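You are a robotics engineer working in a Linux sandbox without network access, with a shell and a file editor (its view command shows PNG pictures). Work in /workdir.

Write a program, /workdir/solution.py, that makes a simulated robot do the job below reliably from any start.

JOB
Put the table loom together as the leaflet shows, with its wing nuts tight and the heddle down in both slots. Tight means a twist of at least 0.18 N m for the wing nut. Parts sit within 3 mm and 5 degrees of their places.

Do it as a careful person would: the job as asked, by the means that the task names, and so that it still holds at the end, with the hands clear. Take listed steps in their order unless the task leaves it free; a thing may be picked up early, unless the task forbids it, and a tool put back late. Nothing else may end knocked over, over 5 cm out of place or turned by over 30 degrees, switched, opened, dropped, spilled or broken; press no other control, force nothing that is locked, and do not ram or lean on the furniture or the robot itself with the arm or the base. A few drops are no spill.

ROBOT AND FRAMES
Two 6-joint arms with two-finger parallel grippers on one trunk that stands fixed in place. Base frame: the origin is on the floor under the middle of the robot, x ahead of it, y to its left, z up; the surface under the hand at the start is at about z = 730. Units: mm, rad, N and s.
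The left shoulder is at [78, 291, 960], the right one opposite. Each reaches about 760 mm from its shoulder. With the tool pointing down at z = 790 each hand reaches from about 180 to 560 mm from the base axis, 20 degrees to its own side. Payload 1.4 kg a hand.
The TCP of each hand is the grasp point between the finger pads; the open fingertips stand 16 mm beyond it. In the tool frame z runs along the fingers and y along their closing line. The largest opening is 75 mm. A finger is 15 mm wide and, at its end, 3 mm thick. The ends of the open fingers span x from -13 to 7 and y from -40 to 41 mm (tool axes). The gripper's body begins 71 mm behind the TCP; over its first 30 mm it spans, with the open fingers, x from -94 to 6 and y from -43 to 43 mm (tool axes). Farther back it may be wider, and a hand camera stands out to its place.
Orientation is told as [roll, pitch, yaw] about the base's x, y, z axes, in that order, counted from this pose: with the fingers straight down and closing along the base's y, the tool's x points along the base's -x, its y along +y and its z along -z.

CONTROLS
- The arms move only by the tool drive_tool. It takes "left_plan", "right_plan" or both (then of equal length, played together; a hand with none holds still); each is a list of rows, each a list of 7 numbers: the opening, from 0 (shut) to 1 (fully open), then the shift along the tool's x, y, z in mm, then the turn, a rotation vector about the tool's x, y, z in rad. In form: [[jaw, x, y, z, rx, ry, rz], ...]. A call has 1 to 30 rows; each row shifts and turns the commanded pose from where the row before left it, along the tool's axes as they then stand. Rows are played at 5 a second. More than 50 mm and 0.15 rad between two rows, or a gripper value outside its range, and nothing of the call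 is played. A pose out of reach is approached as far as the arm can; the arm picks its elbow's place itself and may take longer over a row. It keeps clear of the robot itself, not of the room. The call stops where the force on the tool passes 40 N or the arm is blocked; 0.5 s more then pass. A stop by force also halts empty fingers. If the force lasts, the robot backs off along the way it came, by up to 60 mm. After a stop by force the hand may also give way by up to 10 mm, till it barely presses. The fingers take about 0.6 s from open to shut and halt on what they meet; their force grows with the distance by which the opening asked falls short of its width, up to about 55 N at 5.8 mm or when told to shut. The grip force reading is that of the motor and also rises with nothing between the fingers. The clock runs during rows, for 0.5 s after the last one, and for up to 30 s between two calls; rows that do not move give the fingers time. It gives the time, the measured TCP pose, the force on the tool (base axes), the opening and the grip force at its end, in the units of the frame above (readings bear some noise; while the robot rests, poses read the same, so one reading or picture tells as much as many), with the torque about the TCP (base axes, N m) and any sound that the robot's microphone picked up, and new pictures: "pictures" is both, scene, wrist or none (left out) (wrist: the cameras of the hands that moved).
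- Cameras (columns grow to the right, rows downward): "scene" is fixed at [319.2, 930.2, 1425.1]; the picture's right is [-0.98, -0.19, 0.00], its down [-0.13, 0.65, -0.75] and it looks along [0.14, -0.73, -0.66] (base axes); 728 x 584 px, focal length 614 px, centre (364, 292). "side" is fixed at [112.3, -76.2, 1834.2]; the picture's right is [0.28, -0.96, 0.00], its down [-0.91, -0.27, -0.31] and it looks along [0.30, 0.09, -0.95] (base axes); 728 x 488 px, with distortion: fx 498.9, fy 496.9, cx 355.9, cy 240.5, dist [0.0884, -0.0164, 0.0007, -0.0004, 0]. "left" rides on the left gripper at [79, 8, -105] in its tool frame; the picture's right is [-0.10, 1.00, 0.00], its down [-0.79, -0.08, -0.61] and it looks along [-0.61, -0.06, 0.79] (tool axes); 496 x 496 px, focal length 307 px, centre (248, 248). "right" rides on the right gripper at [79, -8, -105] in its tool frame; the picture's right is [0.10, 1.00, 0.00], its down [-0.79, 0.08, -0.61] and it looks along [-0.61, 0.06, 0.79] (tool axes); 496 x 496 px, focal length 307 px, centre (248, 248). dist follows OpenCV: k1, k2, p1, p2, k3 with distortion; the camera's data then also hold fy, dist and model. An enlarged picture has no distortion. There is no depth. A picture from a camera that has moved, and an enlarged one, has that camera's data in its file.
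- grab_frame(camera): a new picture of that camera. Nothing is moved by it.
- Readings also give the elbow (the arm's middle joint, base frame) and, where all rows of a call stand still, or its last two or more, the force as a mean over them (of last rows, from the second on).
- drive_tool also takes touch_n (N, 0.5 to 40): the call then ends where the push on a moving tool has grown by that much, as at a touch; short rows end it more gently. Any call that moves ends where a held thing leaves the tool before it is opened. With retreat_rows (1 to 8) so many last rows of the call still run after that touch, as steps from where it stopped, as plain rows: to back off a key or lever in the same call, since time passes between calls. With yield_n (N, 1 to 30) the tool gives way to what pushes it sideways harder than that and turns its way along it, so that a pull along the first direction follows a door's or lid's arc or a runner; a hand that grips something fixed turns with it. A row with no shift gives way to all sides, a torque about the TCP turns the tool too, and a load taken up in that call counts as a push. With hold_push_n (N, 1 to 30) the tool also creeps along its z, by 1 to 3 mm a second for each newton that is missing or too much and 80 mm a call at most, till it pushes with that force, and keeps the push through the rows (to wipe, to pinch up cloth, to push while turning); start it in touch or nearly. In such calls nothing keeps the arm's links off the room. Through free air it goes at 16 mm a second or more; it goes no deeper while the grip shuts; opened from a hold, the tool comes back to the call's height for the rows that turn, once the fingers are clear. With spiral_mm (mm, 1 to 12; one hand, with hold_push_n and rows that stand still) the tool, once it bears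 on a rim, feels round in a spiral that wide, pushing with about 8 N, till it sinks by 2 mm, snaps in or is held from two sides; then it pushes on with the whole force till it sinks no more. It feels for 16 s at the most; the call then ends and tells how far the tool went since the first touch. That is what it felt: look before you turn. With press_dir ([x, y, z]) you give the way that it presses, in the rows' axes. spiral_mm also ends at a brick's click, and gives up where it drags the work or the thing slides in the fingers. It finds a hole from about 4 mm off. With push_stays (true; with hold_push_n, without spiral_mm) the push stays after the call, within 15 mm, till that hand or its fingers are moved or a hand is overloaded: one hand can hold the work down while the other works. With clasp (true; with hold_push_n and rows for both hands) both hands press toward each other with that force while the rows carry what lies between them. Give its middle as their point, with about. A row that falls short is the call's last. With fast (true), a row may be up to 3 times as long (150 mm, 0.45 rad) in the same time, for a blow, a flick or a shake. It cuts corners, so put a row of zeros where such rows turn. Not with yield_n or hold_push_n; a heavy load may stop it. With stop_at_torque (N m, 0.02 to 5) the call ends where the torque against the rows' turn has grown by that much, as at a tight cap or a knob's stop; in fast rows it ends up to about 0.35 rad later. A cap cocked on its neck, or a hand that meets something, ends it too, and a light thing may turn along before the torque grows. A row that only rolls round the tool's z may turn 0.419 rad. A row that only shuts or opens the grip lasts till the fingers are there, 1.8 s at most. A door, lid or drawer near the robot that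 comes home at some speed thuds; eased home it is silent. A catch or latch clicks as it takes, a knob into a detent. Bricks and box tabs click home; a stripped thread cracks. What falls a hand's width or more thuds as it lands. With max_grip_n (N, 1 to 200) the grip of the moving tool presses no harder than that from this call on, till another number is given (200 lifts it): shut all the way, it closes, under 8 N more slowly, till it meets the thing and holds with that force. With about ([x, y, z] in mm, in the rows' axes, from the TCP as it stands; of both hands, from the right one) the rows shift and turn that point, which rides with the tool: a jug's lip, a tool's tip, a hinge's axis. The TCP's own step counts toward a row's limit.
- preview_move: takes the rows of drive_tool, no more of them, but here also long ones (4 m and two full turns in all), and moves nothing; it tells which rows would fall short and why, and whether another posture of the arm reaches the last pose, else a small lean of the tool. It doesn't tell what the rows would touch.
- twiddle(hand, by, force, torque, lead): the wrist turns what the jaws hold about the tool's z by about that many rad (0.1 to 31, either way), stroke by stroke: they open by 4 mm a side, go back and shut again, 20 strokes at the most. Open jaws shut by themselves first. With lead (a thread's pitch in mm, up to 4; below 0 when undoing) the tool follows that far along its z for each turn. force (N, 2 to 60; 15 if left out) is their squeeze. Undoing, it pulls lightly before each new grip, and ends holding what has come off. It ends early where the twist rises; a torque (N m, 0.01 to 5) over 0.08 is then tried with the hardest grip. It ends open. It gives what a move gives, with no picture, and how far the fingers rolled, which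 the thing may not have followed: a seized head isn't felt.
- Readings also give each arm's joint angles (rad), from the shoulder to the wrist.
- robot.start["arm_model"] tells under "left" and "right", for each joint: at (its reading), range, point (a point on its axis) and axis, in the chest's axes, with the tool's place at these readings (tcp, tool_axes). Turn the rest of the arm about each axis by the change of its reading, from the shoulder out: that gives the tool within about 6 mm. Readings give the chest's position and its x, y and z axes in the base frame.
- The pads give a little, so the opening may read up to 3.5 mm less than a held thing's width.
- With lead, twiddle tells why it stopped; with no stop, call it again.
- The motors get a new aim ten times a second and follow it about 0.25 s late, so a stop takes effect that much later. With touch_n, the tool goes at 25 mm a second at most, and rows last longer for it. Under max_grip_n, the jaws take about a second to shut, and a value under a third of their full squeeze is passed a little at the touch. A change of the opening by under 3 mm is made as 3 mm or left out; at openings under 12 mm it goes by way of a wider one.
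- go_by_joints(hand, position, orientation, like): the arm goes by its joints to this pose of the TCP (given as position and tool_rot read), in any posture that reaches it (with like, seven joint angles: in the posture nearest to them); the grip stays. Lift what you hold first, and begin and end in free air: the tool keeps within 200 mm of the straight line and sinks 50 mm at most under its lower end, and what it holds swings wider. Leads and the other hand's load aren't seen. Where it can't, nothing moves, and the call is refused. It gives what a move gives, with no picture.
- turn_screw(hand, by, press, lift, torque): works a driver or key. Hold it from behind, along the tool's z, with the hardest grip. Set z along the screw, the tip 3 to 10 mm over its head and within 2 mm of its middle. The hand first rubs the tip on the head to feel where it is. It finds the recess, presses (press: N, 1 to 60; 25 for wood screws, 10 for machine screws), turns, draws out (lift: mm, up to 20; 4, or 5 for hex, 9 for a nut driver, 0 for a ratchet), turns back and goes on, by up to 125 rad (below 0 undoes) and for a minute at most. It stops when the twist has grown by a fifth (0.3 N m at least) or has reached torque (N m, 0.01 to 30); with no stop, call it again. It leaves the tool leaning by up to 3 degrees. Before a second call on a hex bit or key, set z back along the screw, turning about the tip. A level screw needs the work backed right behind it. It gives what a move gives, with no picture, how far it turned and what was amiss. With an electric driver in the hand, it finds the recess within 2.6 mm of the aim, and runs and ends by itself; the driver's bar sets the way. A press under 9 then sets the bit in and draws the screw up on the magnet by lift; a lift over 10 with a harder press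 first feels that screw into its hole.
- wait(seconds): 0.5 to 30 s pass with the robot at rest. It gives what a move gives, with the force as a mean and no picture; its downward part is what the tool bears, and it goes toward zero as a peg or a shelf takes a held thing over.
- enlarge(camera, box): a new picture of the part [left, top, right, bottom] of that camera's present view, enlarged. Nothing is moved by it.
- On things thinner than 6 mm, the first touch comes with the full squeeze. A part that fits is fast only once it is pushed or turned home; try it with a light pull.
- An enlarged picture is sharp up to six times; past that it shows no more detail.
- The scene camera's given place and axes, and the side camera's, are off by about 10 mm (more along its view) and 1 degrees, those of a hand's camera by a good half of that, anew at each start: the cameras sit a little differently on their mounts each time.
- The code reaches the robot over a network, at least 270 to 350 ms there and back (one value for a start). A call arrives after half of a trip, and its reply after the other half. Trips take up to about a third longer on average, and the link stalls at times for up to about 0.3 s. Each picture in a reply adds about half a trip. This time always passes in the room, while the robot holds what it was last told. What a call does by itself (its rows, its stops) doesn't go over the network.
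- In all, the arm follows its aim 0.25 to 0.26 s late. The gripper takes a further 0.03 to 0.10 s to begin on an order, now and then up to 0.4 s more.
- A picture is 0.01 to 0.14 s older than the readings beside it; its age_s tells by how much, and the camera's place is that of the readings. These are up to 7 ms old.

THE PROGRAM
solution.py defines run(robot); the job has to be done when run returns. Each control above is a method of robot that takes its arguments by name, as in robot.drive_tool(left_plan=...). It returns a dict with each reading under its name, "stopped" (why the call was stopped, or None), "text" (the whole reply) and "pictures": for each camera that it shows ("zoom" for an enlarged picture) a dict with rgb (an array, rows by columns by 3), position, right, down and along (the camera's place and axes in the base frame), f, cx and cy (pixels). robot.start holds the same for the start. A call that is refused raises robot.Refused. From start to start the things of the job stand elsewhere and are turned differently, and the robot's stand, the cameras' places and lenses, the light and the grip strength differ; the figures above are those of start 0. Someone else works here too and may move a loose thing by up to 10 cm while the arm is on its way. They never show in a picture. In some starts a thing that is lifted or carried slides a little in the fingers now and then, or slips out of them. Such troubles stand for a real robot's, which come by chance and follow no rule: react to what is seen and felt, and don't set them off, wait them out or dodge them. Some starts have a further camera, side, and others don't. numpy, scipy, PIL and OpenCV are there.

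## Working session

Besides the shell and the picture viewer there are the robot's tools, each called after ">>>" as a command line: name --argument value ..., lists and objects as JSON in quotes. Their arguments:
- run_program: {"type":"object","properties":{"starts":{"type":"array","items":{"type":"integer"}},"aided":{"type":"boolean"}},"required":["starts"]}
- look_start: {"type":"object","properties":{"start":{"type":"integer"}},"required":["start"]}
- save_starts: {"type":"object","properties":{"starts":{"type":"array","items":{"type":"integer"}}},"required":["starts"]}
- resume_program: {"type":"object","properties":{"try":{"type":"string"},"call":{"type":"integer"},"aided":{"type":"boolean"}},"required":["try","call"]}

Start 0 reads:
clock: 0.0
left_position: [292.6, 162.8, 984.6]
left_tool_rot: [0.007, -0.008, -0.005]
left_force: [0.1, 0.2, -0.1]
left_wrist_torque: [0.0, 0.0, 0.0]
left_finger_gap: 75.0
left_gripper_force: 0.0
left_joint angles: [0.466, 0.134, 0.0, 1.66, 1.34, 1.58, 0.461]
left_elbow: [110.0, 274.9, 1222.1]
right_position: [282.5, -432.7, 988.5]
right_tool_rot: [-0.016, 0.005, -0.004]
right_force: [0.1, 0.0, 0.9]
right_wrist_torque: [-0.01, 0.0, -0.03]
right_finger_gap: 75.0
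right_gripper_force: 0.0
right_joint angles: [-0.454, 0.096, 0.0, 1.693, 1.353, 1.587, -0.45]
right_elbow: [101.0, -320.2, 1222.9]
chest position: [0.1, -0.0, 959.9]
chest axes: [[1.0, 0.0004, 0.0], [-0.0004, 1.0, 0.0], [0.0, 0.0, 1.0]]
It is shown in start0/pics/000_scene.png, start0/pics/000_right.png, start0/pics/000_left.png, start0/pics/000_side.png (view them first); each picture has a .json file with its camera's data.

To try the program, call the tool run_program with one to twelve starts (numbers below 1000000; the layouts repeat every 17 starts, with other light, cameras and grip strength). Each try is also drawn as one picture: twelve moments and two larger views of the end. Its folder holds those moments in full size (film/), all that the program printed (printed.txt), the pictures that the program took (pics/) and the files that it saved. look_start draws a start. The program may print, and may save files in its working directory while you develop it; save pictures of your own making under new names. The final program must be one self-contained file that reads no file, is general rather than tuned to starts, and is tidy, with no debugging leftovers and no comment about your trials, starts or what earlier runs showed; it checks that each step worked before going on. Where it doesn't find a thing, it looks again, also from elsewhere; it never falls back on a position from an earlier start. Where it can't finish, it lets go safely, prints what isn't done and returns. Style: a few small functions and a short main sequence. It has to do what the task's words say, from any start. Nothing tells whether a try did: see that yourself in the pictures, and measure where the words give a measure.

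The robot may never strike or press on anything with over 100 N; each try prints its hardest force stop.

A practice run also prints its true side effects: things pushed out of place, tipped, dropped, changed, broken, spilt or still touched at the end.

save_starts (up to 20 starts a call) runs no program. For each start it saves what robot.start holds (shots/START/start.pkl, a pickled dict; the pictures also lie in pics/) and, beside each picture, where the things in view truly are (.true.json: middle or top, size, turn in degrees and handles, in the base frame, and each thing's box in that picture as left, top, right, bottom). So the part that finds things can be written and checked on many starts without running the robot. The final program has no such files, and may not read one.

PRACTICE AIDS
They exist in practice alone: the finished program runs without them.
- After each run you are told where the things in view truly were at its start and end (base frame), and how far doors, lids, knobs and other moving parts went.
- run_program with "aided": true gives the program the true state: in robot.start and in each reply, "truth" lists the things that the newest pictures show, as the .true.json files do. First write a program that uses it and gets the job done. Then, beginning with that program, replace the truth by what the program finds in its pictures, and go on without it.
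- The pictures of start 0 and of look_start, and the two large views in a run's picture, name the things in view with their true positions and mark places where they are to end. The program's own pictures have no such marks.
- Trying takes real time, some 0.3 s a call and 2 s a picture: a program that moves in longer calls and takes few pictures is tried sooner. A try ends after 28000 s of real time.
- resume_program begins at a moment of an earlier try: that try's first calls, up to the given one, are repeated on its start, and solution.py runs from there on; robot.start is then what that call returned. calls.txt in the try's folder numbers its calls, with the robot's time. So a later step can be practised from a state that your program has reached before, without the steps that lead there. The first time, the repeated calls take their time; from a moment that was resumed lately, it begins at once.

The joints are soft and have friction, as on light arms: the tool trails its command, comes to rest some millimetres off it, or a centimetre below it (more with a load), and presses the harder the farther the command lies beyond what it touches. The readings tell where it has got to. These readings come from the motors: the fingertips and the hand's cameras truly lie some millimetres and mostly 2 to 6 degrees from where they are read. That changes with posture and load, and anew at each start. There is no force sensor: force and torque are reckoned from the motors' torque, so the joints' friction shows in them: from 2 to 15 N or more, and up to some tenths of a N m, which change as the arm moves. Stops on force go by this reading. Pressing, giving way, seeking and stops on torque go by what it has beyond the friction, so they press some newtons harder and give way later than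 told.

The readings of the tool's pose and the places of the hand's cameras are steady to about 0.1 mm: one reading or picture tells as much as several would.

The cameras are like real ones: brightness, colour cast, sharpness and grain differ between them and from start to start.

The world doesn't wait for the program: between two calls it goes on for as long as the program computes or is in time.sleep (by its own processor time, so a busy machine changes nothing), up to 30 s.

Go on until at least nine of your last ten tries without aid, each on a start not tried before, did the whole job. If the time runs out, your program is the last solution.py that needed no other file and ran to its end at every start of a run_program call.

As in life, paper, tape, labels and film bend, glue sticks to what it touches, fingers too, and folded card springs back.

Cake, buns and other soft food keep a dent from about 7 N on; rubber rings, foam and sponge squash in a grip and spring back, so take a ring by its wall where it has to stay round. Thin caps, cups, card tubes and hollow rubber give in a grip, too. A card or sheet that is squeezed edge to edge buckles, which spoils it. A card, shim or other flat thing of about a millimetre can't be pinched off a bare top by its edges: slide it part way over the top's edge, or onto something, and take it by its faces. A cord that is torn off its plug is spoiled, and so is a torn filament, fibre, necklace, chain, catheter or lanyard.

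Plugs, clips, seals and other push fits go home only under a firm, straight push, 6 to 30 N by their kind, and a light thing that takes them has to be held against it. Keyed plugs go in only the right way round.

```bash
cd /workdir; ls -laR . | head -50; nproc; free -g; python3 --version
```

```text
.:
total 16
drwxr-xr-x  4 agent agent 4096 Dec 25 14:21 .
drwxr-xr-x 22 root  root  4096 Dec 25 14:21 ..
drwxr-xr-x  2 agent agent 4096 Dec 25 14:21 pics
drwxr-xr-x  3 agent agent 4096 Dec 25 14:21 start0

./pics:
total 8
drwxr-xr-x 2 agent agent 4096 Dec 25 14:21 .
drwxr-xr-x 4 agent agent 4096 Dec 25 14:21 ..

./start0:
total 12
drwxr-xr-x 3 agent agent 4096 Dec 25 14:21 .
drwxr-xr-x 4 agent agent 4096 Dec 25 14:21 ..
drwxr-xr-x 2 agent agent 4096 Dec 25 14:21 pics

./start0/pics:
total 1620
drwxr-xr-x 2 agent agent   4096 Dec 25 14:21 .
drwxr-xr-x 3 agent agent   4096 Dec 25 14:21 ..
-rw-r--r-- 1 agent agent    197 Jan  1  1970 000_left.json
-rw-r--r-- 1 agent agent 304346 Jan  1  1970 000_left.png
-rw-r--r-- 1 agent agent    197 Jan  1  1970 000_right.json
-rw-r--r-- 1 agent agent 269493 Jan  1  1970 000_right.png
-rw-r--r-- 1 agent agent    196 Jan  1  1970 000_scene.json
-rw-r--r-- 1 agent agent 586207 Jan  1  1970 000_scene.png
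-rw-r--r-- 1 agent agent    275 Jan  1  1970 000_side.json
-rw-r--r-- 1 agent agent 465203 Jan  1  1970 000_side.png
2
               total        used        free      shared  buff/cache   available
Mem:               3           0           3           0           0           3
Swap:              0           0           0
Python 3.13.15
```

View /workdir/start0/pics/000_scene.png

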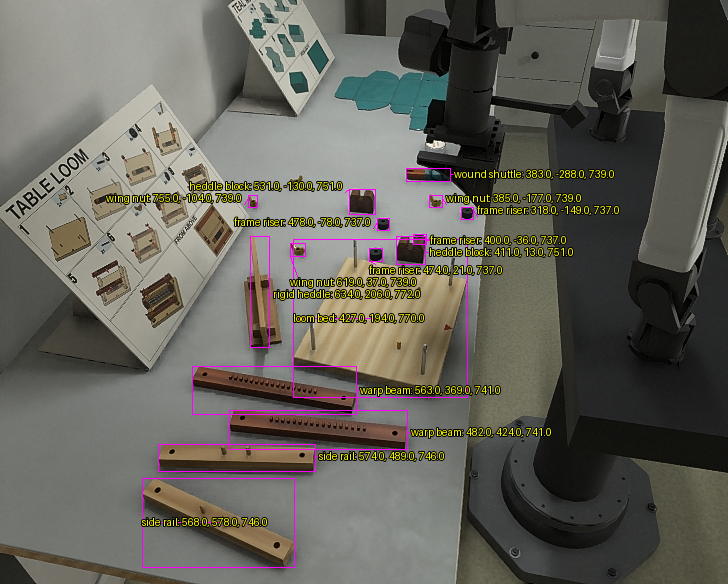

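View /workdir/start0/pics/000_side.png

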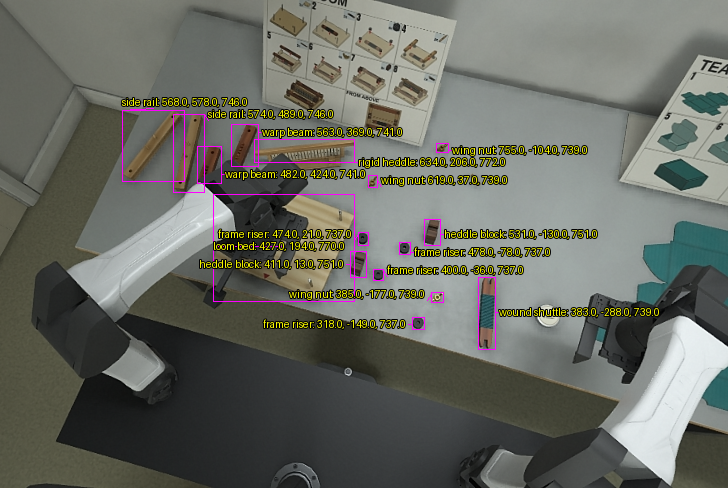

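View /workdir/start0/pics/000_left.png

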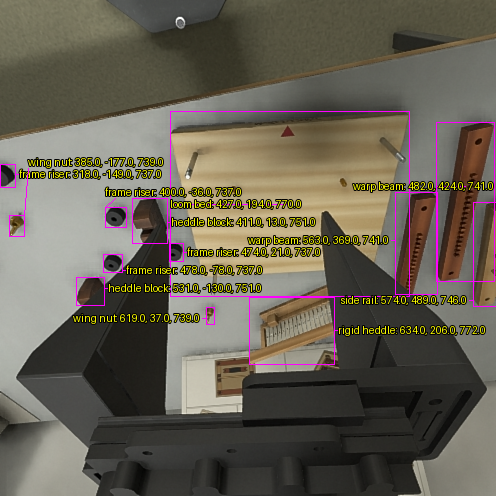

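View /workdir/start0/pics/000_right.png

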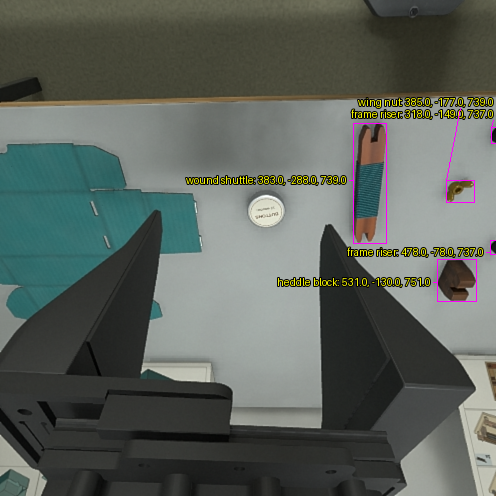

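>>> save_starts --starts '[0,1,2,3,4,5,6,7,8,9,10,11,12,13,14,15,16]'

```text
shots/0: start.pkl, pics/000_scene.true.json, pics/000_right.true.json, pics/000_left.true.json, pics/000_side.true.json
shots/1: start.pkl, pics/000_scene.true.json, pics/000_right.true.json, pics/000_left.true.json, pics/000_side.true.json
shots/2: start.pkl, pics/000_scene.true.json, pics/000_right.true.json, pics/000_left.true.json, pics/000_side.true.json
shots/3: start.pkl, pics/000_scene.true.json, pics/000_right.true.json, pics/000_left.true.json, pics/000_side.true.json
shots/4: start.pkl, pics/000_scene.true.json, pics/000_right.true.json, pics/000_left.true.json, pics/000_side.true.json
shots/5: start.pkl, pics/000_scene.true.json, pics/000_right.true.json, pics/000_left.true.json, pics/000_side.true.json
shots/6: start.pkl, pics/000_scene.true.json, pics/000_right.true.json, pics/000_left.true.json, pics/000_side.true.json
shots/7: start.pkl, pics/000_scene.true.json, pics/000_right.true.json, pics/000_left.true.json, pics/000_side.true.json
shots/8: start.pkl, pics/000_scene.true.json, pics/000_right.true.json, pics/000_left.true.json, pics/000_side.true.json
shots/9: start.pkl, pics/000_scene.true.json, pics/000_right.true.json, pics/000_left.true.json, pics/000_side.true.json
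shots/10: start.pkl, pics/000_scene.true.json, pics/000_right.true.json, pics/000_left.true.json, pics/000_side.true.json
shots/11: start.pkl, pics/000_scene.true.json, pics/000_right.true.json, pics/000_left.true.json, pics/000_side.true.json
shots/12: start.pkl, pics/000_scene.true.json, pics/000_right.true.json, pics/000_left.true.json, pics/000_side.true.json
shots/13: start.pkl, pics/000_scene.true.json, pics/000_right.true.json, pics/000_left.true.json, pics/000_side.true.json
shots/14: start.pkl, pics/000_scene.true.json, pics/000_right.true.json, pics/000_left.true.json, pics/000_side.true.json
shots/15: start.pkl, pics/000_scene.true.json, pics/000_right.true.json, pics/000_left.true.json, pics/000_side.true.json
shots/16: start.pkl, pics/000_scene.true.json, pics/000_right.true.json, pics/000_left.true.json, pics/000_side.true.json
```

```bash
cd /workdir; cat start0/pics/*.json; ls -R shots | head -40; pip list 2>/dev/null
```

```text
{"position": [213.3, 169.9, 1088.2], "right": [0.1021, 0.9948, 0.0069], "down": [0.7826, -0.0845, 0.6167], "along": [0.6141, -0.0575, -0.7871], "f": 306.8, "cx": 248.0, "cy": 248.0, "age_s": 0.027}{"position": [204.0, -438.6, 1093.6], "right": [-0.0941, 0.9954, -0.0141], "down": [0.7922, 0.0834, 0.6045], "along": [0.603, 0.0457, -0.7965], "f": 306.8, "cx": 248.0, "cy": 248.0, "age_s": 0.026}{"position": [319.2, 930.2, 1425.1], "right": [-0.9814, -0.1921, 0.0], "down": [-0.1276, 0.652, -0.7474], "along": [0.1436, -0.7335, -0.6644], "f": 613.6, "cx": 364.0, "cy": 292.0, "age_s": 0.048}{"position": [112.3, -76.2, 1834.2], "right": [0.2817, -0.9595, 0.0], "down": [-0.9107, -0.2674, -0.3149], "along": [0.3021, 0.0887, -0.9491], "f": 498.9, "cx": 355.9, "cy": 240.5, "fy": 496.9, "dist": [0.0884, -0.0164, 0.0007, -0.0004, 0], "model":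 "radial", "age_s": 0.096}shots:
0
1
10
11
12
13
14
15
16
2
3
4
5
6
7
8
9

shots/0:
pics
start.pkl

shots/0/pics:
000_left.json
000_left.png
000_left.true.json
000_right.json
000_right.png
000_right.true.json
000_scene.json
000_scene.png
000_scene.true.json
000_side.json
000_side.png
000_side.true.json

shots/1:
pics
start.pkl
```

```bash
cd /workdir; cat shots/0/pics/000_scene.true.json; echo; python3 -c "
import pickle
d=pickle.load(open('shots/0/start.pkl','rb'))
for k,v in d.items():
    if k=='pictures':
        for c,p in v.items(): print(c,{a:(b if a!='rgb' else b.shape) for a,b in p.items()})
    else: print(k,':',v)
"; python3 -c "import cv2,scipy,numpy,PIL;print(cv2.__version__,scipy.__version__,numpy.__version__,PIL.__version__)"; python3 -c "import matplotlib" ; python3 -c "import numba"; which gcc
```

```text
{"time_s": 0.0, "things": [{"name": "loom bed", "centre": [427.0, 194.0, 770.0], "size": [260.0, 220.0, 79.0], "yaw": -96.0, "tilt": 0, "foot_top_z": [730.0, 809.0], "box": [293, 239, 467, 397]}, {"name": "frame riser", "centre": [474.0, 21.0, 737.0], "size": [24.0, 23.0, 14.0], "yaw": 82.0, "tilt": 0, "foot_top_z": [730.0, 744.0], "box": [369, 248, 382, 261]}, {"name": "frame riser", "centre": [318.0, -149.0, 737.0], "size": [24.0, 23.0, 14.0], "yaw": 143.0, "tilt": 0, "foot_top_z": [730.0, 744.0], "box": [461, 207, 473, 219]}, {"name": "frame riser", "centre": [478.0, -78.0, 737.0], "size": [24.0, 23.0, 14.0], "yaw": -104.0, "tilt": 0, "foot_top_z": [730.0, 744.0], "box": [377, 218, 389, 230]}, {"name": "frame riser", "centre": [400.0, -36.0, 737.0], "size": [24.0, 23.0, 14.0], "yaw": -21.0, "tilt": 0, "foot_top_z": [730.0, 744.0], "box": [413, 234, 426, 244]}, {"name": "side rail", "centre": [574.0, 489.0, 746.0], "size": [24.0, 200.0, 32.0], "yaw":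 -81.0, "tilt": 0, "foot_top_z": [730.0, 762.0], "box": [158, 444, 315, 471]}, {"name": "side rail", "centre": [568.0, 578.0, 746.0], "size": [24.0, 200.0, 32.0], "yaw": -103.0, "tilt": 0, "foot_top_z": [730.0, 762.0], "box": [142, 478, 294, 567]}, {"name": "warp beam", "centre": [563.0, 369.0, 741.0], "size": [240.0, 26.0, 23.0], "yaw": -1.0, "tilt": 0, "foot_top_z": [730.0, 753.0], "box": [192, 366, 356, 414]}, {"name": "warp beam", "centre": [482.0, 424.0, 741.0], "size": [240.0, 26.0, 23.0], "yaw": 4.0, "tilt": 0, "foot_top_z": [730.0, 753.0], "box": [229, 410, 407, 449]}, {"name": "heddle block", "centre": [411.0, 13.0, 751.0], "size": [22.0, 50.0, 42.0], "yaw": 89.0, "tilt": 0, "foot_top_z": [730.0, 772.0], "box": [396, 236, 425, 264]}, {"name": "heddle block", "centre": [531.0, -130.0, 751.0], "size": [22.0, 50.0, 42.0], "yaw": -89.0, "tilt": 0, "foot_top_z": [730.0, 772.0], "box": [349, 189, 375, 214]}, {"name": "rigid heddle", "centre": [634.0, 206.0, 772.0], "size": [232.0, 8.0, 68.0], "yaw": -67.0, "tilt": 0, "foot_top_z": [738.0, 806.0], "box": [250, 236, 269, 347]}, {"name": "wound shuttle", "centre": [383.0, -288.0, 739.0], "size": [156.0, 28.0, 17.0], "yaw": -173.0, "tilt": 0, "foot_top_z": [730.0, 747.0], "box": [406, 168, 450, 181]}, {"name": "wing nut", "centre": [619.0, 37.0, 739.0], "size": [33.0, 15.0, 18.0], "yaw": 157.0, "tilt": 0, "foot_top_z": [730.0, 748.0], "box": [290, 243, 305, 256]}, {"name": "wing nut", "centre": [755.0, -104.0, 739.0], "size": [33.0, 15.0, 18.0], "yaw": 136.0, "tilt": 0, "foot_top_z": [730.0, 748.0], "box": [248, 195, 257, 207]}, {"name": "wing nut", "centre": [385.0, -177.0, 739.0], "size": [33.0, 15.0, 18.0], "yaw": -39.0, "tilt": 0, "foot_top_z": [730.0, 748.0], "box": [429, 195, 442, 207]}]}
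stopped : None
text : clock: 0.0
left_position: [292.6, 162.8, 984.6]
left_tool_rot: [0.007, -0.008, -0.005]
left_force: [0.1, 0.2, -0.1]
left_wrist_torque: [0.0, 0.0, 0.0]
left_finger_gap: 75.0
left_gripper_force: 0.0
left_joint angles: [0.466, 0.134, 0.0, 1.66, 1.34, 1.58, 0.461]
left_elbow: [110.0, 274.9, 1222.1]
right_position: [282.5, -432.7, 988.5]
right_tool_rot: [-0.016, 0.005, -0.004]
right_force: [0.1, 0.0, 0.9]
right_wrist_torque: [-0.01, 0.0, -0.03]
right_finger_gap: 75.0
right_gripper_force: 0.0
right_joint angles: [-0.454, 0.096, 0.0, 1.693, 1.353, 1.587, -0.45]
right_elbow: [101.0, -320.2, 1222.9]
chest position: [0.1, -0.0, 959.9]
chest axes: [[1.0, 0.0004, 0.0], [-0.0004, 1.0, 0.0], [0.0, 0.0, 1.0]]
clock : 0.0
left_position : [292.6, 162.8, 984.6]
left_tool_rot : [0.007, -0.008, -0.005]
left_force : [0.1, 0.2, -0.1]
left_wrist_torque : [0.0, 0.0, 0.0]
left_finger_gap : 75.0
left_gripper_force : 0.0
left_joint angles : [0.466, 0.134, 0.0, 1.66, 1.34, 1.58, 0.461]
left_elbow : [110.0, 274.9, 1222.1]
right_position : [282.5, -432.7, 988.5]
right_tool_rot : [-0.016, 0.005, -0.004]
right_force : [0.1, 0.0, 0.9]
right_wrist_torque : [-0.01, 0.0, -0.03]
right_finger_gap : 75.0
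right_gripper_force : 0.0
right_joint angles : [-0.454, 0.096, 0.0, 1.693, 1.353, 1.587, -0.45]
right_elbow : [101.0, -320.2, 1222.9]
chest position : [0.1, -0.0, 959.9]
chest axes : [[1.0, 0.0004, 0.0], [-0.0004, 1.0, 0.0], [0.0, 0.0, 1.0]]
scene {'position': array([ 319.2,  930.2, 1425.1]), 'right': array([-0.9814, -0.1921,  0.    ]), 'down': array([-0.1276,  0.652 , -0.7474]), 'along': array([ 0.1436, -0.7335, -0.6644]), 'f': 613.6, 'cx': 364.0, 'cy': 292.0, 'age_s': 0.048, 'rgb': (584, 728, 3)}
right {'position': array([ 204. , -438.6, 1093.6]), 'right': array([-0.0941,  0.9954, -0.0141]), 'down': array([0.7922, 0.0834, 0.6045]), 'along': array([ 0.603 ,  0.0457, -0.7965]), 'f': 306.8, 'cx': 248.0, 'cy': 248.0, 'age_s': 0.026, 'rgb': (496, 496, 3)}
left {'position': array([ 213.3,  169.9, 1088.2]), 'right': array([0.1021, 0.9948, 0.0069]), 'down': array([ 0.7826, -0.0845,  0.6167]), 'along': array([ 0.6141, -0.0575, -0.7871]), 'f': 306.8, 'cx': 248.0, 'cy': 248.0, 'age_s': 0.027, 'rgb': (496, 496, 3)}
side {'position': array([ 112.3,  -76.2, 1834.2]), 'right': array([ 0.2817, -0.9595,  0.    ]), 'down': array([-0.9107, -0.2674, -0.3149]), 'along': array([ 0.3021,  0.0887, -0.9491]), 'f': 498.9, 'cx': 355.9, 'cy': 240.5, 'fy': 496.9, 'dist': array([ 0.0884, -0.0164,  0.0007, -0.0004,  0.    ]), 'model': 'radial', 'age_s': 0.096, 'rgb': (488, 728, 3)}
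arm_model : {'left': {'at': [0.46618, 0.13509, 0.0, 1.66051, 1.34094, 1.5804, 0.46147], 'range': [[-2.58309, 3.01942], [-1.53589, 2.05949], [0.0, 0.0], [0.03491, 3.05433], [-1.53589, 1.53589], [0.03491, 3.10669], [-2.05949, 2.05949]], 'point': [[60.0, 300.0, -40.9], [77.9, 291.0, 0.0], [77.9, 291.0, 0.0], [109.6, 275.0, 261.6], [334.9, 161.6, 265.4], [370.6, 143.7, 191.6], [335.6, 161.7, 156.1]], 'axis': [[0.0, 0.0, -1.0], [0.4495, 0.8933, 0.0], [0.0, 0.0, 0.0], [0.4495, 0.8933, 0.0], [0.4495, 0.8933, 0.0], [0.8933, -0.4495, 0.005], [-0.0088, -0.0063, 0.9999]], 'slides': [False, False, False, False, False, False, False], 'tcp': [292.7, 162.8, 24.8], 'tool_axes': [[-1.0, 0.0048, -0.0087], [0.0047, 1.0, 0.0064], [0.0088, 0.0063, -0.9999]]}, 'right': {'at': [-0.45413, 0.09547, 0.0, 1.69262, 1.35211, 1.58685, -0.45064], 'range': [[-2.58309, 3.01942], [-1.53589, 2.05949], [0.0, 0.0], [0.03491, 3.05433], [-1.53589, 1.53589], [0.03491, 3.10669], [-2.05949, 2.05949]], 'point': [[60.0, -300.0, -40.9], [78.0, -308.8, 0.0], [78.0, -308.8, 0.0], [100.6, -319.8, 262.8], [327.2, -430.4, 268.6], [362.8, -447.8, 194.6], [327.1, -431.0, 159.3]], 'axis': [[0.0, 0.0, 1.0], [0.4387, 0.8987, 0.0], [0.0, 0.0, 0.0], [0.4387, 0.8987, 0.0], [0.4387, 0.8987, 0.0], [-0.8987, 0.4387, -0.0013], [-0.0058, -0.0149, -0.9999]], 'slides': [False, False, False, False, False, False, False], 'tcp': [282.3, -432.8, 28.5], 'tool_axes': [[-1.0, 0.0035, 0.0058], [0.0034, 0.9999, -0.015], [-0.0058, -0.0149, -0.9999]]}}
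4.12.0 1.16.1 2.3.5 12.3.0Traceback (most recent call last):
  File "<string>", line 1, in <module>
    import matplotlib
ModuleNotFoundError: No module named 'matplotlib'
Traceback (most recent call last):
  File "<string>", line 1, in <module>
    import numba
ModuleNotFoundError: No module named 'numba'
which: no gcc in (/usr/local/sbin:/usr/local/bin:/usr/sbin:/usr/bin:/sbin:/bin)
```

```bash
cd /workdir; cat > solution.py <<'EOF'
from PIL import Image
def run(robot):
    r = robot.enlarge(camera="scene", box=[0, 80, 260, 370])
    print(r["text"])
    print({k:(v if k!='rgb' else v.shape) for k,v in r["pictures"]["zoom"].items()})
    r = robot.enlarge(camera="side", box=[255, 0, 465, 150])
    for b in ([10,190,130,290],[70,140,190,240],[110,90,230,190],[60,240,180,350],[130,190,260,300]):
        r = robot.enlarge(camera="scene", box=b)
    for b in ([260,0,360,70],[350,0,460,80],[260,50,360,120],[345,70,455,150]):
        r = robot.enlarge(camera="side", box=b)
    print(r["text"])
    for b in ([280,230,480,400],[130,355,420,575],[340,170,480,280],[220,230,320,350]):
        r = robot.enlarge(camera="scene", box=b)
    print(r["text"])
EOF
python3 - <<'EOF'
import json,glob
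for s in range(17):
    seen={}
    for c in ['scene','side','left','right']:
        d=json.load(open(f'/workdir/shots/{s}/pics/000_{c}.true.json'))
        for t in d['things']:
            seen[(t['name'],tuple(t['centre']))]=t
    print('start',s)
    for k,t in sorted(seen.items()):
        print('   ',t['name'],t['centre'],t['size'],t['yaw'],t['tilt'],{a:b for a,b in t.items() if a not in('name','centre','size','yaw','tilt','box','foot_top_z')} or '')
EOF
```

```text
start 0
    frame riser [318.0, -149.0, 737.0] [24.0, 23.0, 14.0] 143.0 0 
    frame riser [400.0, -36.0, 737.0] [24.0, 23.0, 14.0] -21.0 0 
    frame riser [474.0, 21.0, 737.0] [24.0, 23.0, 14.0] 82.0 0 
    frame riser [478.0, -78.0, 737.0] [24.0, 23.0, 14.0] -104.0 0 
    heddle block [411.0, 13.0, 751.0] [22.0, 50.0, 42.0] 89.0 0 
    heddle block [531.0, -130.0, 751.0] [22.0, 50.0, 42.0] -89.0 0 
    loom bed [427.0, 194.0, 770.0] [260.0, 220.0, 79.0] -96.0 0 
    rigid heddle [634.0, 206.0, 772.0] [232.0, 8.0, 68.0] -67.0 0 
    side rail [568.0, 578.0, 746.0] [24.0, 200.0, 32.0] -103.0 0 
    side rail [574.0, 489.0, 746.0] [24.0, 200.0, 32.0] -81.0 0 
    warp beam [482.0, 424.0, 741.0] [240.0, 26.0, 23.0] 4.0 0 
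    warp beam [563.0, 369.0, 741.0] [240.0, 26.0, 23.0] -1.0 0 
    wing nut [385.0, -177.0, 739.0] [33.0, 15.0, 18.0] -39.0 0 
    wing nut [619.0, 37.0, 739.0] [33.0, 15.0, 18.0] 157.0 0 
    wing nut [755.0, -104.0, 739.0] [33.0, 15.0, 18.0] 136.0 0 
    wound shuttle [383.0, -288.0, 739.0] [156.0, 28.0, 17.0] -173.0 0 
start 1
    frame riser [298.0, -141.0, 737.0] [24.0, 23.0, 14.0] -138.0 0 
    frame riser [306.0, -360.0, 737.0] [24.0, 23.0, 14.0] -72.0 0 
    frame riser [359.0, -117.0, 737.0] [24.0, 23.0, 14.0] -27.0 0 
    frame riser [411.0, -158.0, 737.0] [24.0, 23.0, 14.0] -62.0 0 
    heddle block [313.0, -254.0, 751.0] [22.0, 50.0, 42.0] -61.0 0 
    heddle block [572.0, -3.0, 751.0] [22.0, 50.0, 42.0] -26.0 0 
    loom bed [339.0, 69.0, 770.0] [260.0, 220.0, 79.0] -16.0 0 
    rigid heddle [557.0, 154.0, 772.0] [232.0, 8.0, 68.0] -79.0 0 
    side rail [332.0, 377.0, 746.0] [24.0, 200.0, 32.0] 84.0 0 
    side rail [366.0, 479.0, 746.0] [24.0, 200.0, 32.0] 66.0 0 
    warp beam [347.0, 267.0, 741.0] [240.0, 26.0, 23.0] 1.0 0 
    warp beam [385.0, 316.0, 741.0] [240.0, 26.0, 23.0] 3.0 0 
    wing nut [378.0, -410.0, 739.0] [33.0, 15.0, 18.0] 122.0 0 
    wing nut [502.0, -311.0, 739.0] [33.0, 15.0, 18.0] -76.0 0 
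    wing nut [516.0, -131.0, 739.0] [33.0, 15.0, 18.0] -16.0 0 
    wound shuttle [560.0, -278.0, 739.0] [156.0, 28.0, 17.0] -91.0 0 
start 2
    frame riser [383.0, -45.0, 737.0] [24.0, 23.0, 14.0] -23.0 0 
    frame riser [402.0, -237.0, 737.0] [24.0, 23.0, 14.0] 150.0 0 
    frame riser [438.0, 3.0, 737.0] [24.0, 23.0, 14.0] -73.0 0 
    frame riser [482.0, -211.0, 737.0] [24.0, 23.0, 14.0] 137.0 0 
    heddle block [308.0, -22.0, 751.0] [22.0, 50.0, 42.0] 102.0 0 
    heddle block [390.0, -130.0, 751.0] [22.0, 50.0, 42.0] -165.0 0 
    loom bed [322.0, 173.0, 770.0] [260.0, 220.0, 79.0] -5.0 0 
    rigid heddle [533.0, 147.0, 772.0] [232.0, 8.0, 68.0] -101.0 0 
    side rail [307.0, 497.0, 746.0] [24.0, 200.0, 32.0] -87.0 0 
    side rail [413.0, 589.0, 746.0] [24.0, 200.0, 32.0] -63.0 0 
    warp beam [348.0, 445.0, 741.0] [240.0, 26.0, 23.0] 0.0 0 
    warp beam [358.0, 378.0, 741.0] [240.0, 26.0, 23.0] -178.0 0 
    wing nut [204.0, -159.0, 739.0] [33.0, 15.0, 18.0] 37.0 0 
    wing nut [220.0, -15.0, 739.0] [33.0, 15.0, 18.0] -149.0 0 
    wing nut [266.0, -277.0, 739.0] [33.0, 15.0, 18.0] -89.0 0 
    wound shuttle [551.0, -76.0, 739.0] [156.0, 28.0, 17.0] -75.0 0 
start 3
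    frame riser [282.0, -224.0, 737.0] [24.0, 23.0, 14.0] 70.0 0 
    frame riser [303.0, -335.0, 737.0] [24.0, 23.0, 14.0] -118.0 0 
    frame riser [449.0, -236.0, 737.0] [24.0, 23.0, 14.0] -68.0 0 
    frame riser [517.0, -111.0, 737.0] [24.0, 23.0, 14.0] 152.0 0 
    heddle block [265.0, -105.0, 751.0] [22.0, 50.0, 42.0] 8.0 0 
    heddle block [648.0, 155.0, 751.0] [22.0, 50.0, 42.0] 169.0 0 
    loom bed [388.0, 97.0, 770.0] [260.0, 220.0, 79.0] -99.0 0 
    rigid heddle [584.0, 77.0, 772.0] [232.0, 8.0, 68.0] -84.0 0 
    side rail [379.0, 411.0, 746.0] [24.0, 200.0, 32.0] -109.0 0 
    side rail [419.0, 514.0, 746.0] [24.0, 200.0, 32.0] 78.0 0 
    warp beam [443.0, 281.0, 741.0] [240.0, 26.0, 23.0] 179.0 0 
    warp beam [562.0, 325.0, 741.0] [240.0, 26.0, 23.0] 0.0 0 
    wing nut [316.0, -103.0, 739.0] [33.0, 15.0, 18.0] 60.0 0 
    wing nut [354.0, -251.0, 739.0] [33.0, 15.0, 18.0] 176.0 0 
    wing nut [552.0, -318.0, 739.0] [33.0, 15.0, 18.0] 12.0 0 
    wound shuttle [611.0, -165.0, 739.0] [156.0, 28.0, 17.0] 1.0 0 
start 4
    frame riser [263.0, 290.0, 737.0] [24.0, 23.0, 14.0] 2.0 0 
    frame riser [279.0, -237.0, 737.0] [24.0, 23.0, 14.0] -55.0 0 
    frame riser [483.0, -50.0, 737.0] [24.0, 23.0, 14.0] -50.0 0 
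    frame riser [547.0, -78.0, 737.0] [24.0, 23.0, 14.0] -20.0 0 
    heddle block [285.0, 121.0, 751.0] [22.0, 50.0, 42.0] 0.0 0 
    heddle block [630.0, -129.0, 751.0] [22.0, 50.0, 42.0] 34.0 0 
    loom bed [432.0, 161.0, 770.0] [260.0, 220.0, 79.0] -89.0 0 
    rigid heddle [609.0, 185.0, 772.0] [232.0, 8.0, 68.0] -92.0 0 
    side rail [460.0, 499.0, 746.0] [24.0, 200.0, 32.0] -92.0 0 
    side rail [564.0, 562.0, 746.0] [24.0, 200.0, 32.0] -79.0 0 
    warp beam [403.0, 445.0, 741.0] [240.0, 26.0, 23.0] 1.0 0 
    warp beam [533.0, 382.0, 741.0] [240.0, 26.0, 23.0] -5.0 0 
    wing nut [388.0, -96.0, 739.0] [33.0, 15.0, 18.0] -151.0 0 
    wing nut [412.0, -139.0, 739.0] [33.0, 15.0, 18.0] 1.0 0 
    wing nut [482.0, -185.0, 739.0] [33.0, 15.0, 18.0] 43.0 0 
    wound shuttle [547.0, -214.0, 739.0] [156.0, 28.0, 17.0] 79.0 0 
start 5
    frame riser [306.0, -256.0, 737.0] [24.0, 23.0, 14.0] 13.0 0 
    frame riser [319.0, 56.0, 737.0] [24.0, 23.0, 14.0] -107.0 0 
    frame riser [353.0, -341.0, 737.0] [24.0, 23.0, 14.0] 180.0 0 
    frame riser [368.0, -198.0, 737.0] [24.0, 23.0, 14.0] -86.0 0 
    heddle block [446.0, -193.0, 751.0] [22.0, 50.0, 42.0] -86.0 0 
    heddle block [523.0, -296.0, 751.0] [22.0, 50.0, 42.0] -129.0 0 
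    loom bed [467.0, 0.0, 770.0] [260.0, 220.0, 79.0] -89.0 0 
    rigid heddle [637.0, 22.0, 772.0] [232.0, 8.0, 68.0] -82.0 0 
    side rail [401.0, 440.0, 746.0] [24.0, 200.0, 32.0] 96.0 0 
    side rail [462.0, 366.0, 746.0] [24.0, 200.0, 32.0] -98.0 0 
    warp beam [519.0, 291.0, 741.0] [240.0, 26.0, 23.0] -2.0 0 
    warp beam [562.0, 194.0, 741.0] [240.0, 26.0, 23.0] 6.0 0 
    wing nut [413.0, -282.0, 739.0] [33.0, 15.0, 18.0] 147.0 0 
    wing nut [685.0, -340.0, 739.0] [33.0, 15.0, 18.0] 57.0 0 
    wing nut [691.0, -231.0, 739.0] [33.0, 15.0, 18.0] -3.0 0 
    wound shuttle [619.0, -227.0, 739.0] [156.0, 28.0, 17.0] -92.0 0 
start 6
    frame riser [327.0, -237.0, 737.0] [24.0, 23.0, 14.0] -37.0 0 
    frame riser [376.0, -371.0, 737.0] [24.0, 23.0, 14.0] -86.0 0 
    frame riser [642.0, -385.0, 737.0] [24.0, 23.0, 14.0] -25.0 0 
    frame riser [644.0, -197.0, 737.0] [24.0, 23.0, 14.0] 145.0 0 
    heddle block [366.0, -303.0, 751.0] [22.0, 50.0, 42.0] 93.0 0 
    heddle block [377.0, -184.0, 751.0] [22.0, 50.0, 42.0] -168.0 0 
    loom bed [476.0, 27.0, 770.0] [260.0, 220.0, 79.0] -89.0 0 
    rigid heddle [672.0, 26.0, 772.0] [232.0, 8.0, 68.0] -110.0 0 
    side rail [442.0, 403.0, 746.0] [24.0, 200.0, 32.0] -115.0 0 
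    side rail [458.0, 298.0, 746.0] [24.0, 200.0, 32.0] 91.0 0 
    warp beam [417.0, 210.0, 741.0] [240.0, 26.0, 23.0] -3.0 0 
    warp beam [646.0, 341.0, 741.0] [240.0, 26.0, 23.0] -85.0 0 
    wing nut [315.0, -126.0, 739.0] [33.0, 15.0, 18.0] 132.0 0 
    wing nut [610.0, -282.0, 739.0] [33.0, 15.0, 18.0] 32.0 0 
    wing nut [652.0, -124.0, 739.0] [33.0, 15.0, 18.0] 58.0 0 
    wound shuttle [494.0, -203.0, 739.0] [156.0, 28.0, 17.0] 171.0 0 
start 7
    frame riser [233.0, -81.0, 737.0] [24.0, 23.0, 14.0] 20.0 0 
    frame riser [241.0, -342.0, 737.0] [24.0, 23.0, 14.0] 165.0 0 
    frame riser [345.0, -237.0, 737.0] [24.0, 23.0, 14.0] -68.0 0 
    frame riser [456.0, -203.0, 737.0] [24.0, 23.0, 14.0] -109.0 0 
    heddle block [379.0, -125.0, 751.0] [22.0, 50.0, 42.0] -103.0 0 
    heddle block [519.0, -189.0, 751.0] [22.0, 50.0, 42.0] -172.0 0 
    loom bed [386.0, 69.0, 770.0] [260.0, 220.0, 79.0] -92.0 0 
    rigid heddle [543.0, 63.0, 772.0] [232.0, 8.0, 68.0] -89.0 0 
    side rail [379.0, 262.0, 746.0] [24.0, 200.0, 32.0] -95.0 0 
    side rail [399.0, 327.0, 746.0] [24.0, 200.0, 32.0] 81.0 0 
    warp beam [385.0, 478.0, 741.0] [240.0, 26.0, 23.0] -169.0 0 
    warp beam [562.0, 331.0, 741.0] [240.0, 26.0, 23.0] -82.0 0 
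    wing nut [281.0, -209.0, 739.0] [33.0, 15.0, 18.0] -47.0 0 
    wing nut [596.0, -183.0, 739.0] [33.0, 15.0, 18.0] 62.0 0 
    wing nut [612.0, -72.0, 739.0] [33.0, 15.0, 18.0] 139.0 0 
    wound shuttle [490.0, -324.0, 739.0] [156.0, 28.0, 17.0] -130.0 0 
start 8
    frame riser [246.0, -337.0, 737.0] [24.0, 23.0, 14.0] -163.0 0 
    frame riser [291.0, -373.0, 737.0] [24.0, 23.0, 14.0] -18.0 0 
    frame riser [338.0, -194.0, 737.0] [24.0, 23.0, 14.0] -126.0 0 
    frame riser [614.0, -227.0, 737.0] [24.0, 23.0, 14.0] 21.0 0 
    heddle block [400.0, -393.0, 751.0] [22.0, 50.0, 42.0] -26.0 0 
    heddle block [697.0, -129.0, 751.0] [22.0, 50.0, 42.0] 39.0 0 
    loom bed [346.0, 69.0, 770.0] [260.0, 220.0, 79.0] -83.0 0 
    rigid heddle [539.0, 127.0, 772.0] [232.0, 8.0, 68.0] -76.0 0 
    side rail [468.0, 488.0, 746.0] [24.0, 200.0, 32.0] -69.0 0 
    side rail [477.0, 388.0, 746.0] [24.0, 200.0, 32.0] -79.0 0 
    warp beam [321.0, 260.0, 741.0] [240.0, 26.0, 23.0] -3.0 0 
    warp beam [360.0, 320.0, 741.0] [240.0, 26.0, 23.0] -2.0 0 
    wing nut [263.0, -145.0, 739.0] [33.0, 15.0, 18.0] -102.0 0 
    wing nut [518.0, -92.0, 739.0] [33.0, 15.0, 18.0] 152.0 0 
    wing nut [562.0, -168.0, 739.0] [33.0, 15.0, 18.0] -170.0 0 
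    wound shuttle [397.0, -113.0, 739.0] [156.0, 28.0, 17.0] -6.0 0 
start 9
    frame riser [387.0, -123.0, 737.0] [24.0, 23.0, 14.0] -178.0 0 
    frame riser [422.0, -313.0, 737.0] [24.0, 23.0, 14.0] -93.0 0 
    frame riser [463.0, -203.0, 737.0] [24.0, 23.0, 14.0] 38.0 0 
    frame riser [723.0, -122.0, 737.0] [24.0, 23.0, 14.0] -105.0 0 
    heddle block [372.0, -177.0, 751.0] [22.0, 50.0, 42.0] 13.0 0 
    heddle block [536.0, -133.0, 751.0] [22.0, 50.0, 42.0] -5.0 0 
    loom bed [453.0, 116.0, 770.0] [260.0, 220.0, 79.0] 108.0 0 
    rigid heddle [673.0, 199.0, 772.0] [232.0, 8.0, 68.0] -74.0 0 
    side rail [474.0, 520.0, 746.0] [24.0, 200.0, 32.0] -78.0 0 
    side rail [476.0, 440.0, 746.0] [24.0, 200.0, 32.0] -86.0 0 
    warp beam [479.0, 332.0, 741.0] [240.0, 26.0, 23.0] 0.0 0 
    warp beam [553.0, 391.0, 741.0] [240.0, 26.0, 23.0] 0.0 0 
    wing nut [478.0, -346.0, 739.0] [33.0, 15.0, 18.0] 43.0 0 
    wing nut [478.0, -102.0, 739.0] [33.0, 15.0, 18.0] -134.0 0 
    wing nut [503.0, -194.0, 739.0] [33.0, 15.0, 18.0] 91.0 0 
    wound shuttle [638.0, -32.0, 739.0] [156.0, 28.0, 17.0] 91.0 0 
start 10
    frame riser [266.0, 68.0, 737.0] [24.0, 23.0, 14.0] -72.0 0 
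    frame riser [313.0, -268.0, 737.0] [24.0, 23.0, 14.0] 156.0 0 
    frame riser [454.0, -280.0, 737.0] [24.0, 23.0, 14.0] -87.0 0 
    frame riser [509.0, -255.0, 737.0] [24.0, 23.0, 14.0] 110.0 0 
    heddle block [306.0, -105.0, 751.0] [22.0, 50.0, 42.0] -9.0 0 
    heddle block [662.0, -15.0, 751.0] [22.0, 50.0, 42.0] 159.0 0 
    loom bed [420.0, 125.0, 770.0] [260.0, 220.0, 79.0] -90.0 0 
    rigid heddle [583.0, 121.0, 772.0] [232.0, 8.0, 68.0] -91.0 0 
    side rail [378.0, 486.0, 746.0] [24.0, 200.0, 32.0] -92.0 0 
    side rail [405.0, 431.0, 746.0] [24.0, 200.0, 32.0] -89.0 0 
    warp beam [384.0, 382.0, 741.0] [240.0, 26.0, 23.0] 3.0 0 
    warp beam [409.0, 310.0, 741.0] [240.0, 26.0, 23.0] -169.0 0 
    wing nut [258.0, 163.0, 739.0] [33.0, 15.0, 18.0] -18.0 0 
    wing nut [385.0, -190.0, 739.0] [33.0, 15.0, 18.0] 109.0 0 
    wing nut [669.0, 208.0, 739.0] [33.0, 15.0, 18.0] -92.0 0 
    wound shuttle [577.0, -149.0, 739.0] [156.0, 28.0, 17.0] -76.0 0 
start 11
    frame riser [345.0, -224.0, 737.0] [24.0, 23.0, 14.0] 104.0 0 
    frame riser [363.0, -425.0, 737.0] [24.0, 23.0, 14.0] 11.0 0 
    frame riser [445.0, -287.0, 737.0] [24.0, 23.0, 14.0] 101.0 0 
    frame riser [476.0, -215.0, 737.0] [24.0, 23.0, 14.0] -10.0 0 
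    heddle block [451.0, -357.0, 751.0] [22.0, 50.0, 42.0] -171.0 0 
    heddle block [604.0, -97.0, 751.0] [22.0, 50.0, 42.0] 5.0 0 
    loom bed [453.0, -14.0, 770.0] [260.0, 220.0, 79.0] 87.0 0 
    rigid heddle [659.0, 39.0, 772.0] [232.0, 8.0, 68.0] -94.0 0 
    side rail [408.0, 297.0, 746.0] [24.0, 200.0, 32.0] -82.0 0 
    side rail [640.0, 315.0, 746.0] [24.0, 200.0, 32.0] -92.0 0 
    warp beam [472.0, 219.0, 741.0] [240.0, 26.0, 23.0] -4.0 0 
    warp beam [475.0, 155.0, 741.0] [240.0, 26.0, 23.0] -2.0 0 
    wing nut [301.0, -305.0, 739.0] [33.0, 15.0, 18.0] 19.0 0 
    wing nut [386.0, -274.0, 739.0] [33.0, 15.0, 18.0] -90.0 0 
    wing nut [394.0, -226.0, 739.0] [33.0, 15.0, 18.0] 91.0 0 
    wound shuttle [642.0, -253.0, 739.0] [156.0, 28.0, 17.0] -164.0 0 
start 12
    frame riser [428.0, -265.0, 737.0] [24.0, 23.0, 14.0] 53.0 0 
    frame riser [457.0, -151.0, 737.0] [24.0, 23.0, 14.0] -48.0 0 
    frame riser [502.0, -228.0, 737.0] [24.0, 23.0, 14.0] 70.0 0 
    frame riser [624.0, 21.0, 737.0] [24.0, 23.0, 14.0] 176.0 0 
    heddle block [354.0, -66.0, 751.0] [22.0, 50.0, 42.0] 174.0 0 
    heddle block [567.0, -135.0, 751.0] [22.0, 50.0, 42.0] -25.0 0 
    loom bed [471.0, 119.0, 770.0] [260.0, 220.0, 79.0] -94.0 0 
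    rigid heddle [648.0, 208.0, 772.0] [232.0, 8.0, 68.0] -88.0 0 
    side rail [511.0, 482.0, 746.0] [24.0, 200.0, 32.0] -108.0 0 
    side rail [524.0, 565.0, 746.0] [24.0, 200.0, 32.0] -97.0 0 
    warp beam [465.0, 380.0, 741.0] [240.0, 26.0, 23.0] -3.0 0 
    warp beam [474.0, 326.0, 741.0] [240.0, 26.0, 23.0] -2.0 0 
    wing nut [386.0, -133.0, 739.0] [33.0, 15.0, 18.0] 3.0 0 
    wing nut [403.0, -61.0, 739.0] [33.0, 15.0, 18.0] -109.0 0 
    wing nut [553.0, -48.0, 739.0] [33.0, 15.0, 18.0] 174.0 0 
    wound shuttle [647.0, -200.0, 739.0] [156.0, 28.0, 17.0] 74.0 0 
start 13
    frame riser [373.0, 74.0, 737.0] [24.0, 23.0, 14.0] -139.0 0 
    frame riser [452.0, -360.0, 737.0] [24.0, 23.0, 14.0] -83.0 0 
    frame riser [492.0, -408.0, 737.0] [24.0, 23.0, 14.0] 33.0 0 
    frame riser [794.0, -228.0, 737.0] [24.0, 23.0, 14.0] 78.0 0 
    heddle block [489.0, -256.0, 751.0] [22.0, 50.0, 42.0] 114.0 0 
    heddle block [504.0, -141.0, 751.0] [22.0, 50.0, 42.0] -72.0 0 
    loom bed [522.0, 100.0, 770.0] [260.0, 220.0, 79.0] -93.0 0 
    rigid heddle [689.0, 73.0, 772.0] [232.0, 8.0, 68.0] -91.0 0 
    side rail [518.0, 391.0, 746.0] [24.0, 200.0, 32.0] -87.0 0 
    side rail [613.0, 474.0, 746.0] [24.0, 200.0, 32.0] -98.0 0 
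    warp beam [531.0, 337.0, 741.0] [240.0, 26.0, 23.0] -2.0 0 
    warp beam [558.0, 273.0, 741.0] [240.0, 26.0, 23.0] -4.0 0 
    wing nut [371.0, -29.0, 739.0] [33.0, 15.0, 18.0] -86.0 0 
    wing nut [418.0, -293.0, 739.0] [33.0, 15.0, 18.0] -80.0 0 
    wing nut [442.0, -91.0, 739.0] [33.0, 15.0, 18.0] 131.0 0 
    wound shuttle [644.0, -217.0, 739.0] [156.0, 28.0, 17.0] -77.0 0 
start 14
    frame riser [324.0, -314.0, 737.0] [24.0, 23.0, 14.0] -89.0 0 
    frame riser [420.0, -362.0, 737.0] [24.0, 23.0, 14.0] 169.0 0 
    frame riser [459.0, -159.0, 737.0] [24.0, 23.0, 14.0] 127.0 0 
    frame riser [561.0, -145.0, 737.0] [24.0, 23.0, 14.0] -157.0 0 
    heddle block [394.0, -441.0, 751.0] [22.0, 50.0, 42.0] -163.0 0 
    heddle block [449.0, -248.0, 751.0] [22.0, 50.0, 42.0] -132.0 0 
    loom bed [470.0, 25.0, 770.0] [260.0, 220.0, 79.0] -90.0 0 
    rigid heddle [653.0, 46.0, 772.0] [232.0, 8.0, 68.0] -83.0 0 
    side rail [484.0, 385.0, 746.0] [24.0, 200.0, 32.0] -92.0 0 
    side rail [500.0, 328.0, 746.0] [24.0, 200.0, 32.0] -93.0 0 
    warp beam [502.0, 453.0, 741.0] [240.0, 26.0, 23.0] 179.0 0 
    warp beam [553.0, 246.0, 741.0] [240.0, 26.0, 23.0] -6.0 0 
    wing nut [321.0, 43.0, 739.0] [33.0, 15.0, 18.0] -155.0 0 
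    wing nut [365.0, -248.0, 739.0] [33.0, 15.0, 18.0] -93.0 0 
    wing nut [717.0, -155.0, 739.0] [33.0, 15.0, 18.0] -51.0 0 
    wound shuttle [591.0, -227.0, 739.0] [156.0, 28.0, 17.0] -163.0 0 
start 15
    frame riser [273.0, -96.0, 737.0] [24.0, 23.0, 14.0] -165.0 0 
    frame riser [347.0, -183.0, 737.0] [24.0, 23.0, 14.0] -114.0 0 
    frame riser [411.0, -207.0, 737.0] [24.0, 23.0, 14.0] 169.0 0 
    frame riser [438.0, -367.0, 737.0] [24.0, 23.0, 14.0] 69.0 0 
    heddle block [222.0, -25.0, 751.0] [22.0, 50.0, 42.0] 24.0 0 
    heddle block [275.0, -285.0, 751.0] [22.0, 50.0, 42.0] -36.0 0 
    loom bed [370.0, 89.0, 770.0] [260.0, 220.0, 79.0] -90.0 0 
    rigid heddle [536.0, 145.0, 772.0] [232.0, 8.0, 68.0] -80.0 0 
    side rail [313.0, 493.0, 746.0] [24.0, 200.0, 32.0] -91.0 0 
    side rail [352.0, 393.0, 746.0] [24.0, 200.0, 32.0] -88.0 0 
    warp beam [337.0, 330.0, 741.0] [240.0, 26.0, 23.0] -7.0 0 
    warp beam [361.0, 267.0, 741.0] [240.0, 26.0, 23.0] 0.0 0 
    wing nut [302.0, -401.0, 739.0] [33.0, 15.0, 18.0] -78.0 0 
    wing nut [366.0, -125.0, 739.0] [33.0, 15.0, 18.0] -117.0 0 
    wing nut [417.0, -144.0, 739.0] [33.0, 15.0, 18.0] -72.0 0 
    wound shuttle [542.0, -187.0, 739.0] [156.0, 28.0, 17.0] -55.0 0 
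start 16
    frame riser [205.0, -284.0, 737.0] [24.0, 23.0, 14.0] 55.0 0 
    frame riser [263.0, -406.0, 737.0] [24.0, 23.0, 14.0] 17.0 0 
    frame riser [400.0, -135.0, 737.0] [24.0, 23.0, 14.0] -148.0 0 
    frame riser [537.0, -98.0, 737.0] [24.0, 23.0, 14.0] -137.0 0 
    heddle block [218.0, -167.0, 751.0] [22.0, 50.0, 42.0] -129.0 0 
    heddle block [611.0, 87.0, 751.0] [22.0, 50.0, 42.0] -159.0 0 
    loom bed [345.0, 61.0, 770.0] [260.0, 220.0, 79.0] 1.0 0 
    rigid heddle [534.0, 73.0, 772.0] [232.0, 8.0, 68.0] -96.0 0 
    side rail [300.0, 329.0, 746.0] [24.0, 200.0, 32.0] 94.0 0 
    side rail [523.0, 414.0, 746.0] [24.0, 200.0, 32.0] -76.0 0 
    warp beam [353.0, 228.0, 741.0] [240.0, 26.0, 23.0] -2.0 0 
    warp beam [370.0, 277.0, 741.0] [240.0, 26.0, 23.0] 1.0 0 
    wing nut [360.0, -316.0, 739.0] [33.0, 15.0, 18.0] 177.0 0 
    wing nut [382.0, -365.0, 739.0] [33.0, 15.0, 18.0] 134.0 0 
    wing nut [429.0, -218.0, 739.0] [33.0, 15.0, 18.0] -7.0 0 
    wound shuttle [538.0, -321.0, 739.0] [156.0, 28.0, 17.0] -60.0 0 
```

>>> run_program --starts '[0]' --aided true

```text
start 0: the program ran to its end; ended at 9 s after 15 calls; force stops 0; side effects: none; picture: runs/002_start0/film.png
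truly, at the start (base frame, mm): loom bed middle [427.0, 194.0, 770.0], turned -96.0 degrees; frame riser middle [474.0, 21.0, 737.0], turned 82.0 degrees; frame riser middle [318.0, -149.0, 737.0], turned 143.0 degrees; frame riser middle [478.0, -78.0, 737.0], turned -104.0 degrees; frame riser middle [400.0, -36.0, 737.0], turned -21.0 degrees; side rail middle [574.0, 489.0, 746.0], turned -81.0 degrees; side rail middle [568.0, 578.0, 746.0], turned -103.0 degrees; warp beam middle [563.0, 369.0, 741.0], turned -1.0 degrees; warp beam middle [482.0, 424.0, 741.0], turned 4.0 degrees; heddle block middle [411.0, 13.0, 751.0], turned 89.0 degrees; heddle block middle [531.0, -130.0, 751.0], turned -89.0 degrees; rigid heddle middle [634.0, 206.0, 772.0], turned -67.0 degrees; wound shuttle middle [383.0, -288.0, 739.0], turned -173.0 degrees; wing nut middle [619.0, 37.0, 739.0], turned 157.0 degrees; wing nut middle [755.0, -104.0, 739.0], turned 136.0 degrees; wing nut middle [385.0, -177.0, 739.0], turned -39.0 degrees
truly, at the end (base frame, mm): loom bed middle [427.0, 194.0, 770.0], turned -96.0 degrees; frame riser middle [474.0, 21.0, 737.0], turned 82.0 degrees; frame riser middle [318.0, -149.0, 737.0], turned 143.0 degrees; frame riser middle [478.0, -78.0, 737.0], turned -104.0 degrees; frame riser middle [400.0, -36.0, 737.0], turned -21.0 degrees; side rail middle [574.0, 489.0, 746.0], turned -81.0 degrees; side rail middle [568.0, 578.0, 746.0], turned -103.0 degrees; warp beam middle [563.0, 369.0, 741.0], turned -1.0 degrees; warp beam middle [482.0, 424.0, 741.0], turned 4.0 degrees; heddle block middle [411.0, 13.0, 751.0], turned 89.0 degrees; heddle block middle [531.0, -130.0, 751.0], turned -89.0 degrees; rigid heddle middle [634.0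, 206.0, 772.0], turned -67.0 degrees; wound shuttle middle [383.0, -288.0, 739.0], turned -173.0 degrees; wing nut middle [619.0, 37.0, 739.0], turned 157.0 degrees; wing nut middle [755.0, -104.0, 739.0], turned 136.0 degrees; wing nut middle [385.0, -177.0, 739.0], turned -39.0 degrees
2.01 times; it has an f, cx and cy of its own
{'position': array([ 319.2,  930.2, 1425.1]), 'right': array([-0.9814, -0.1921,  0.    ]), 'down': array([-0.1276,  0.652 , -0.7474]), 'along': array([ 0.1436, -0.7335, -0.6644]), 'f': 1235.6, 'cx': 733.0, 'cy': 426.9, 'age_s': 0.087, 'rgb': (584, 728, 3)}
6.12 times; it has an f, cx and cy of its own
4.87 times; it has an f, cx and cy of its own
```

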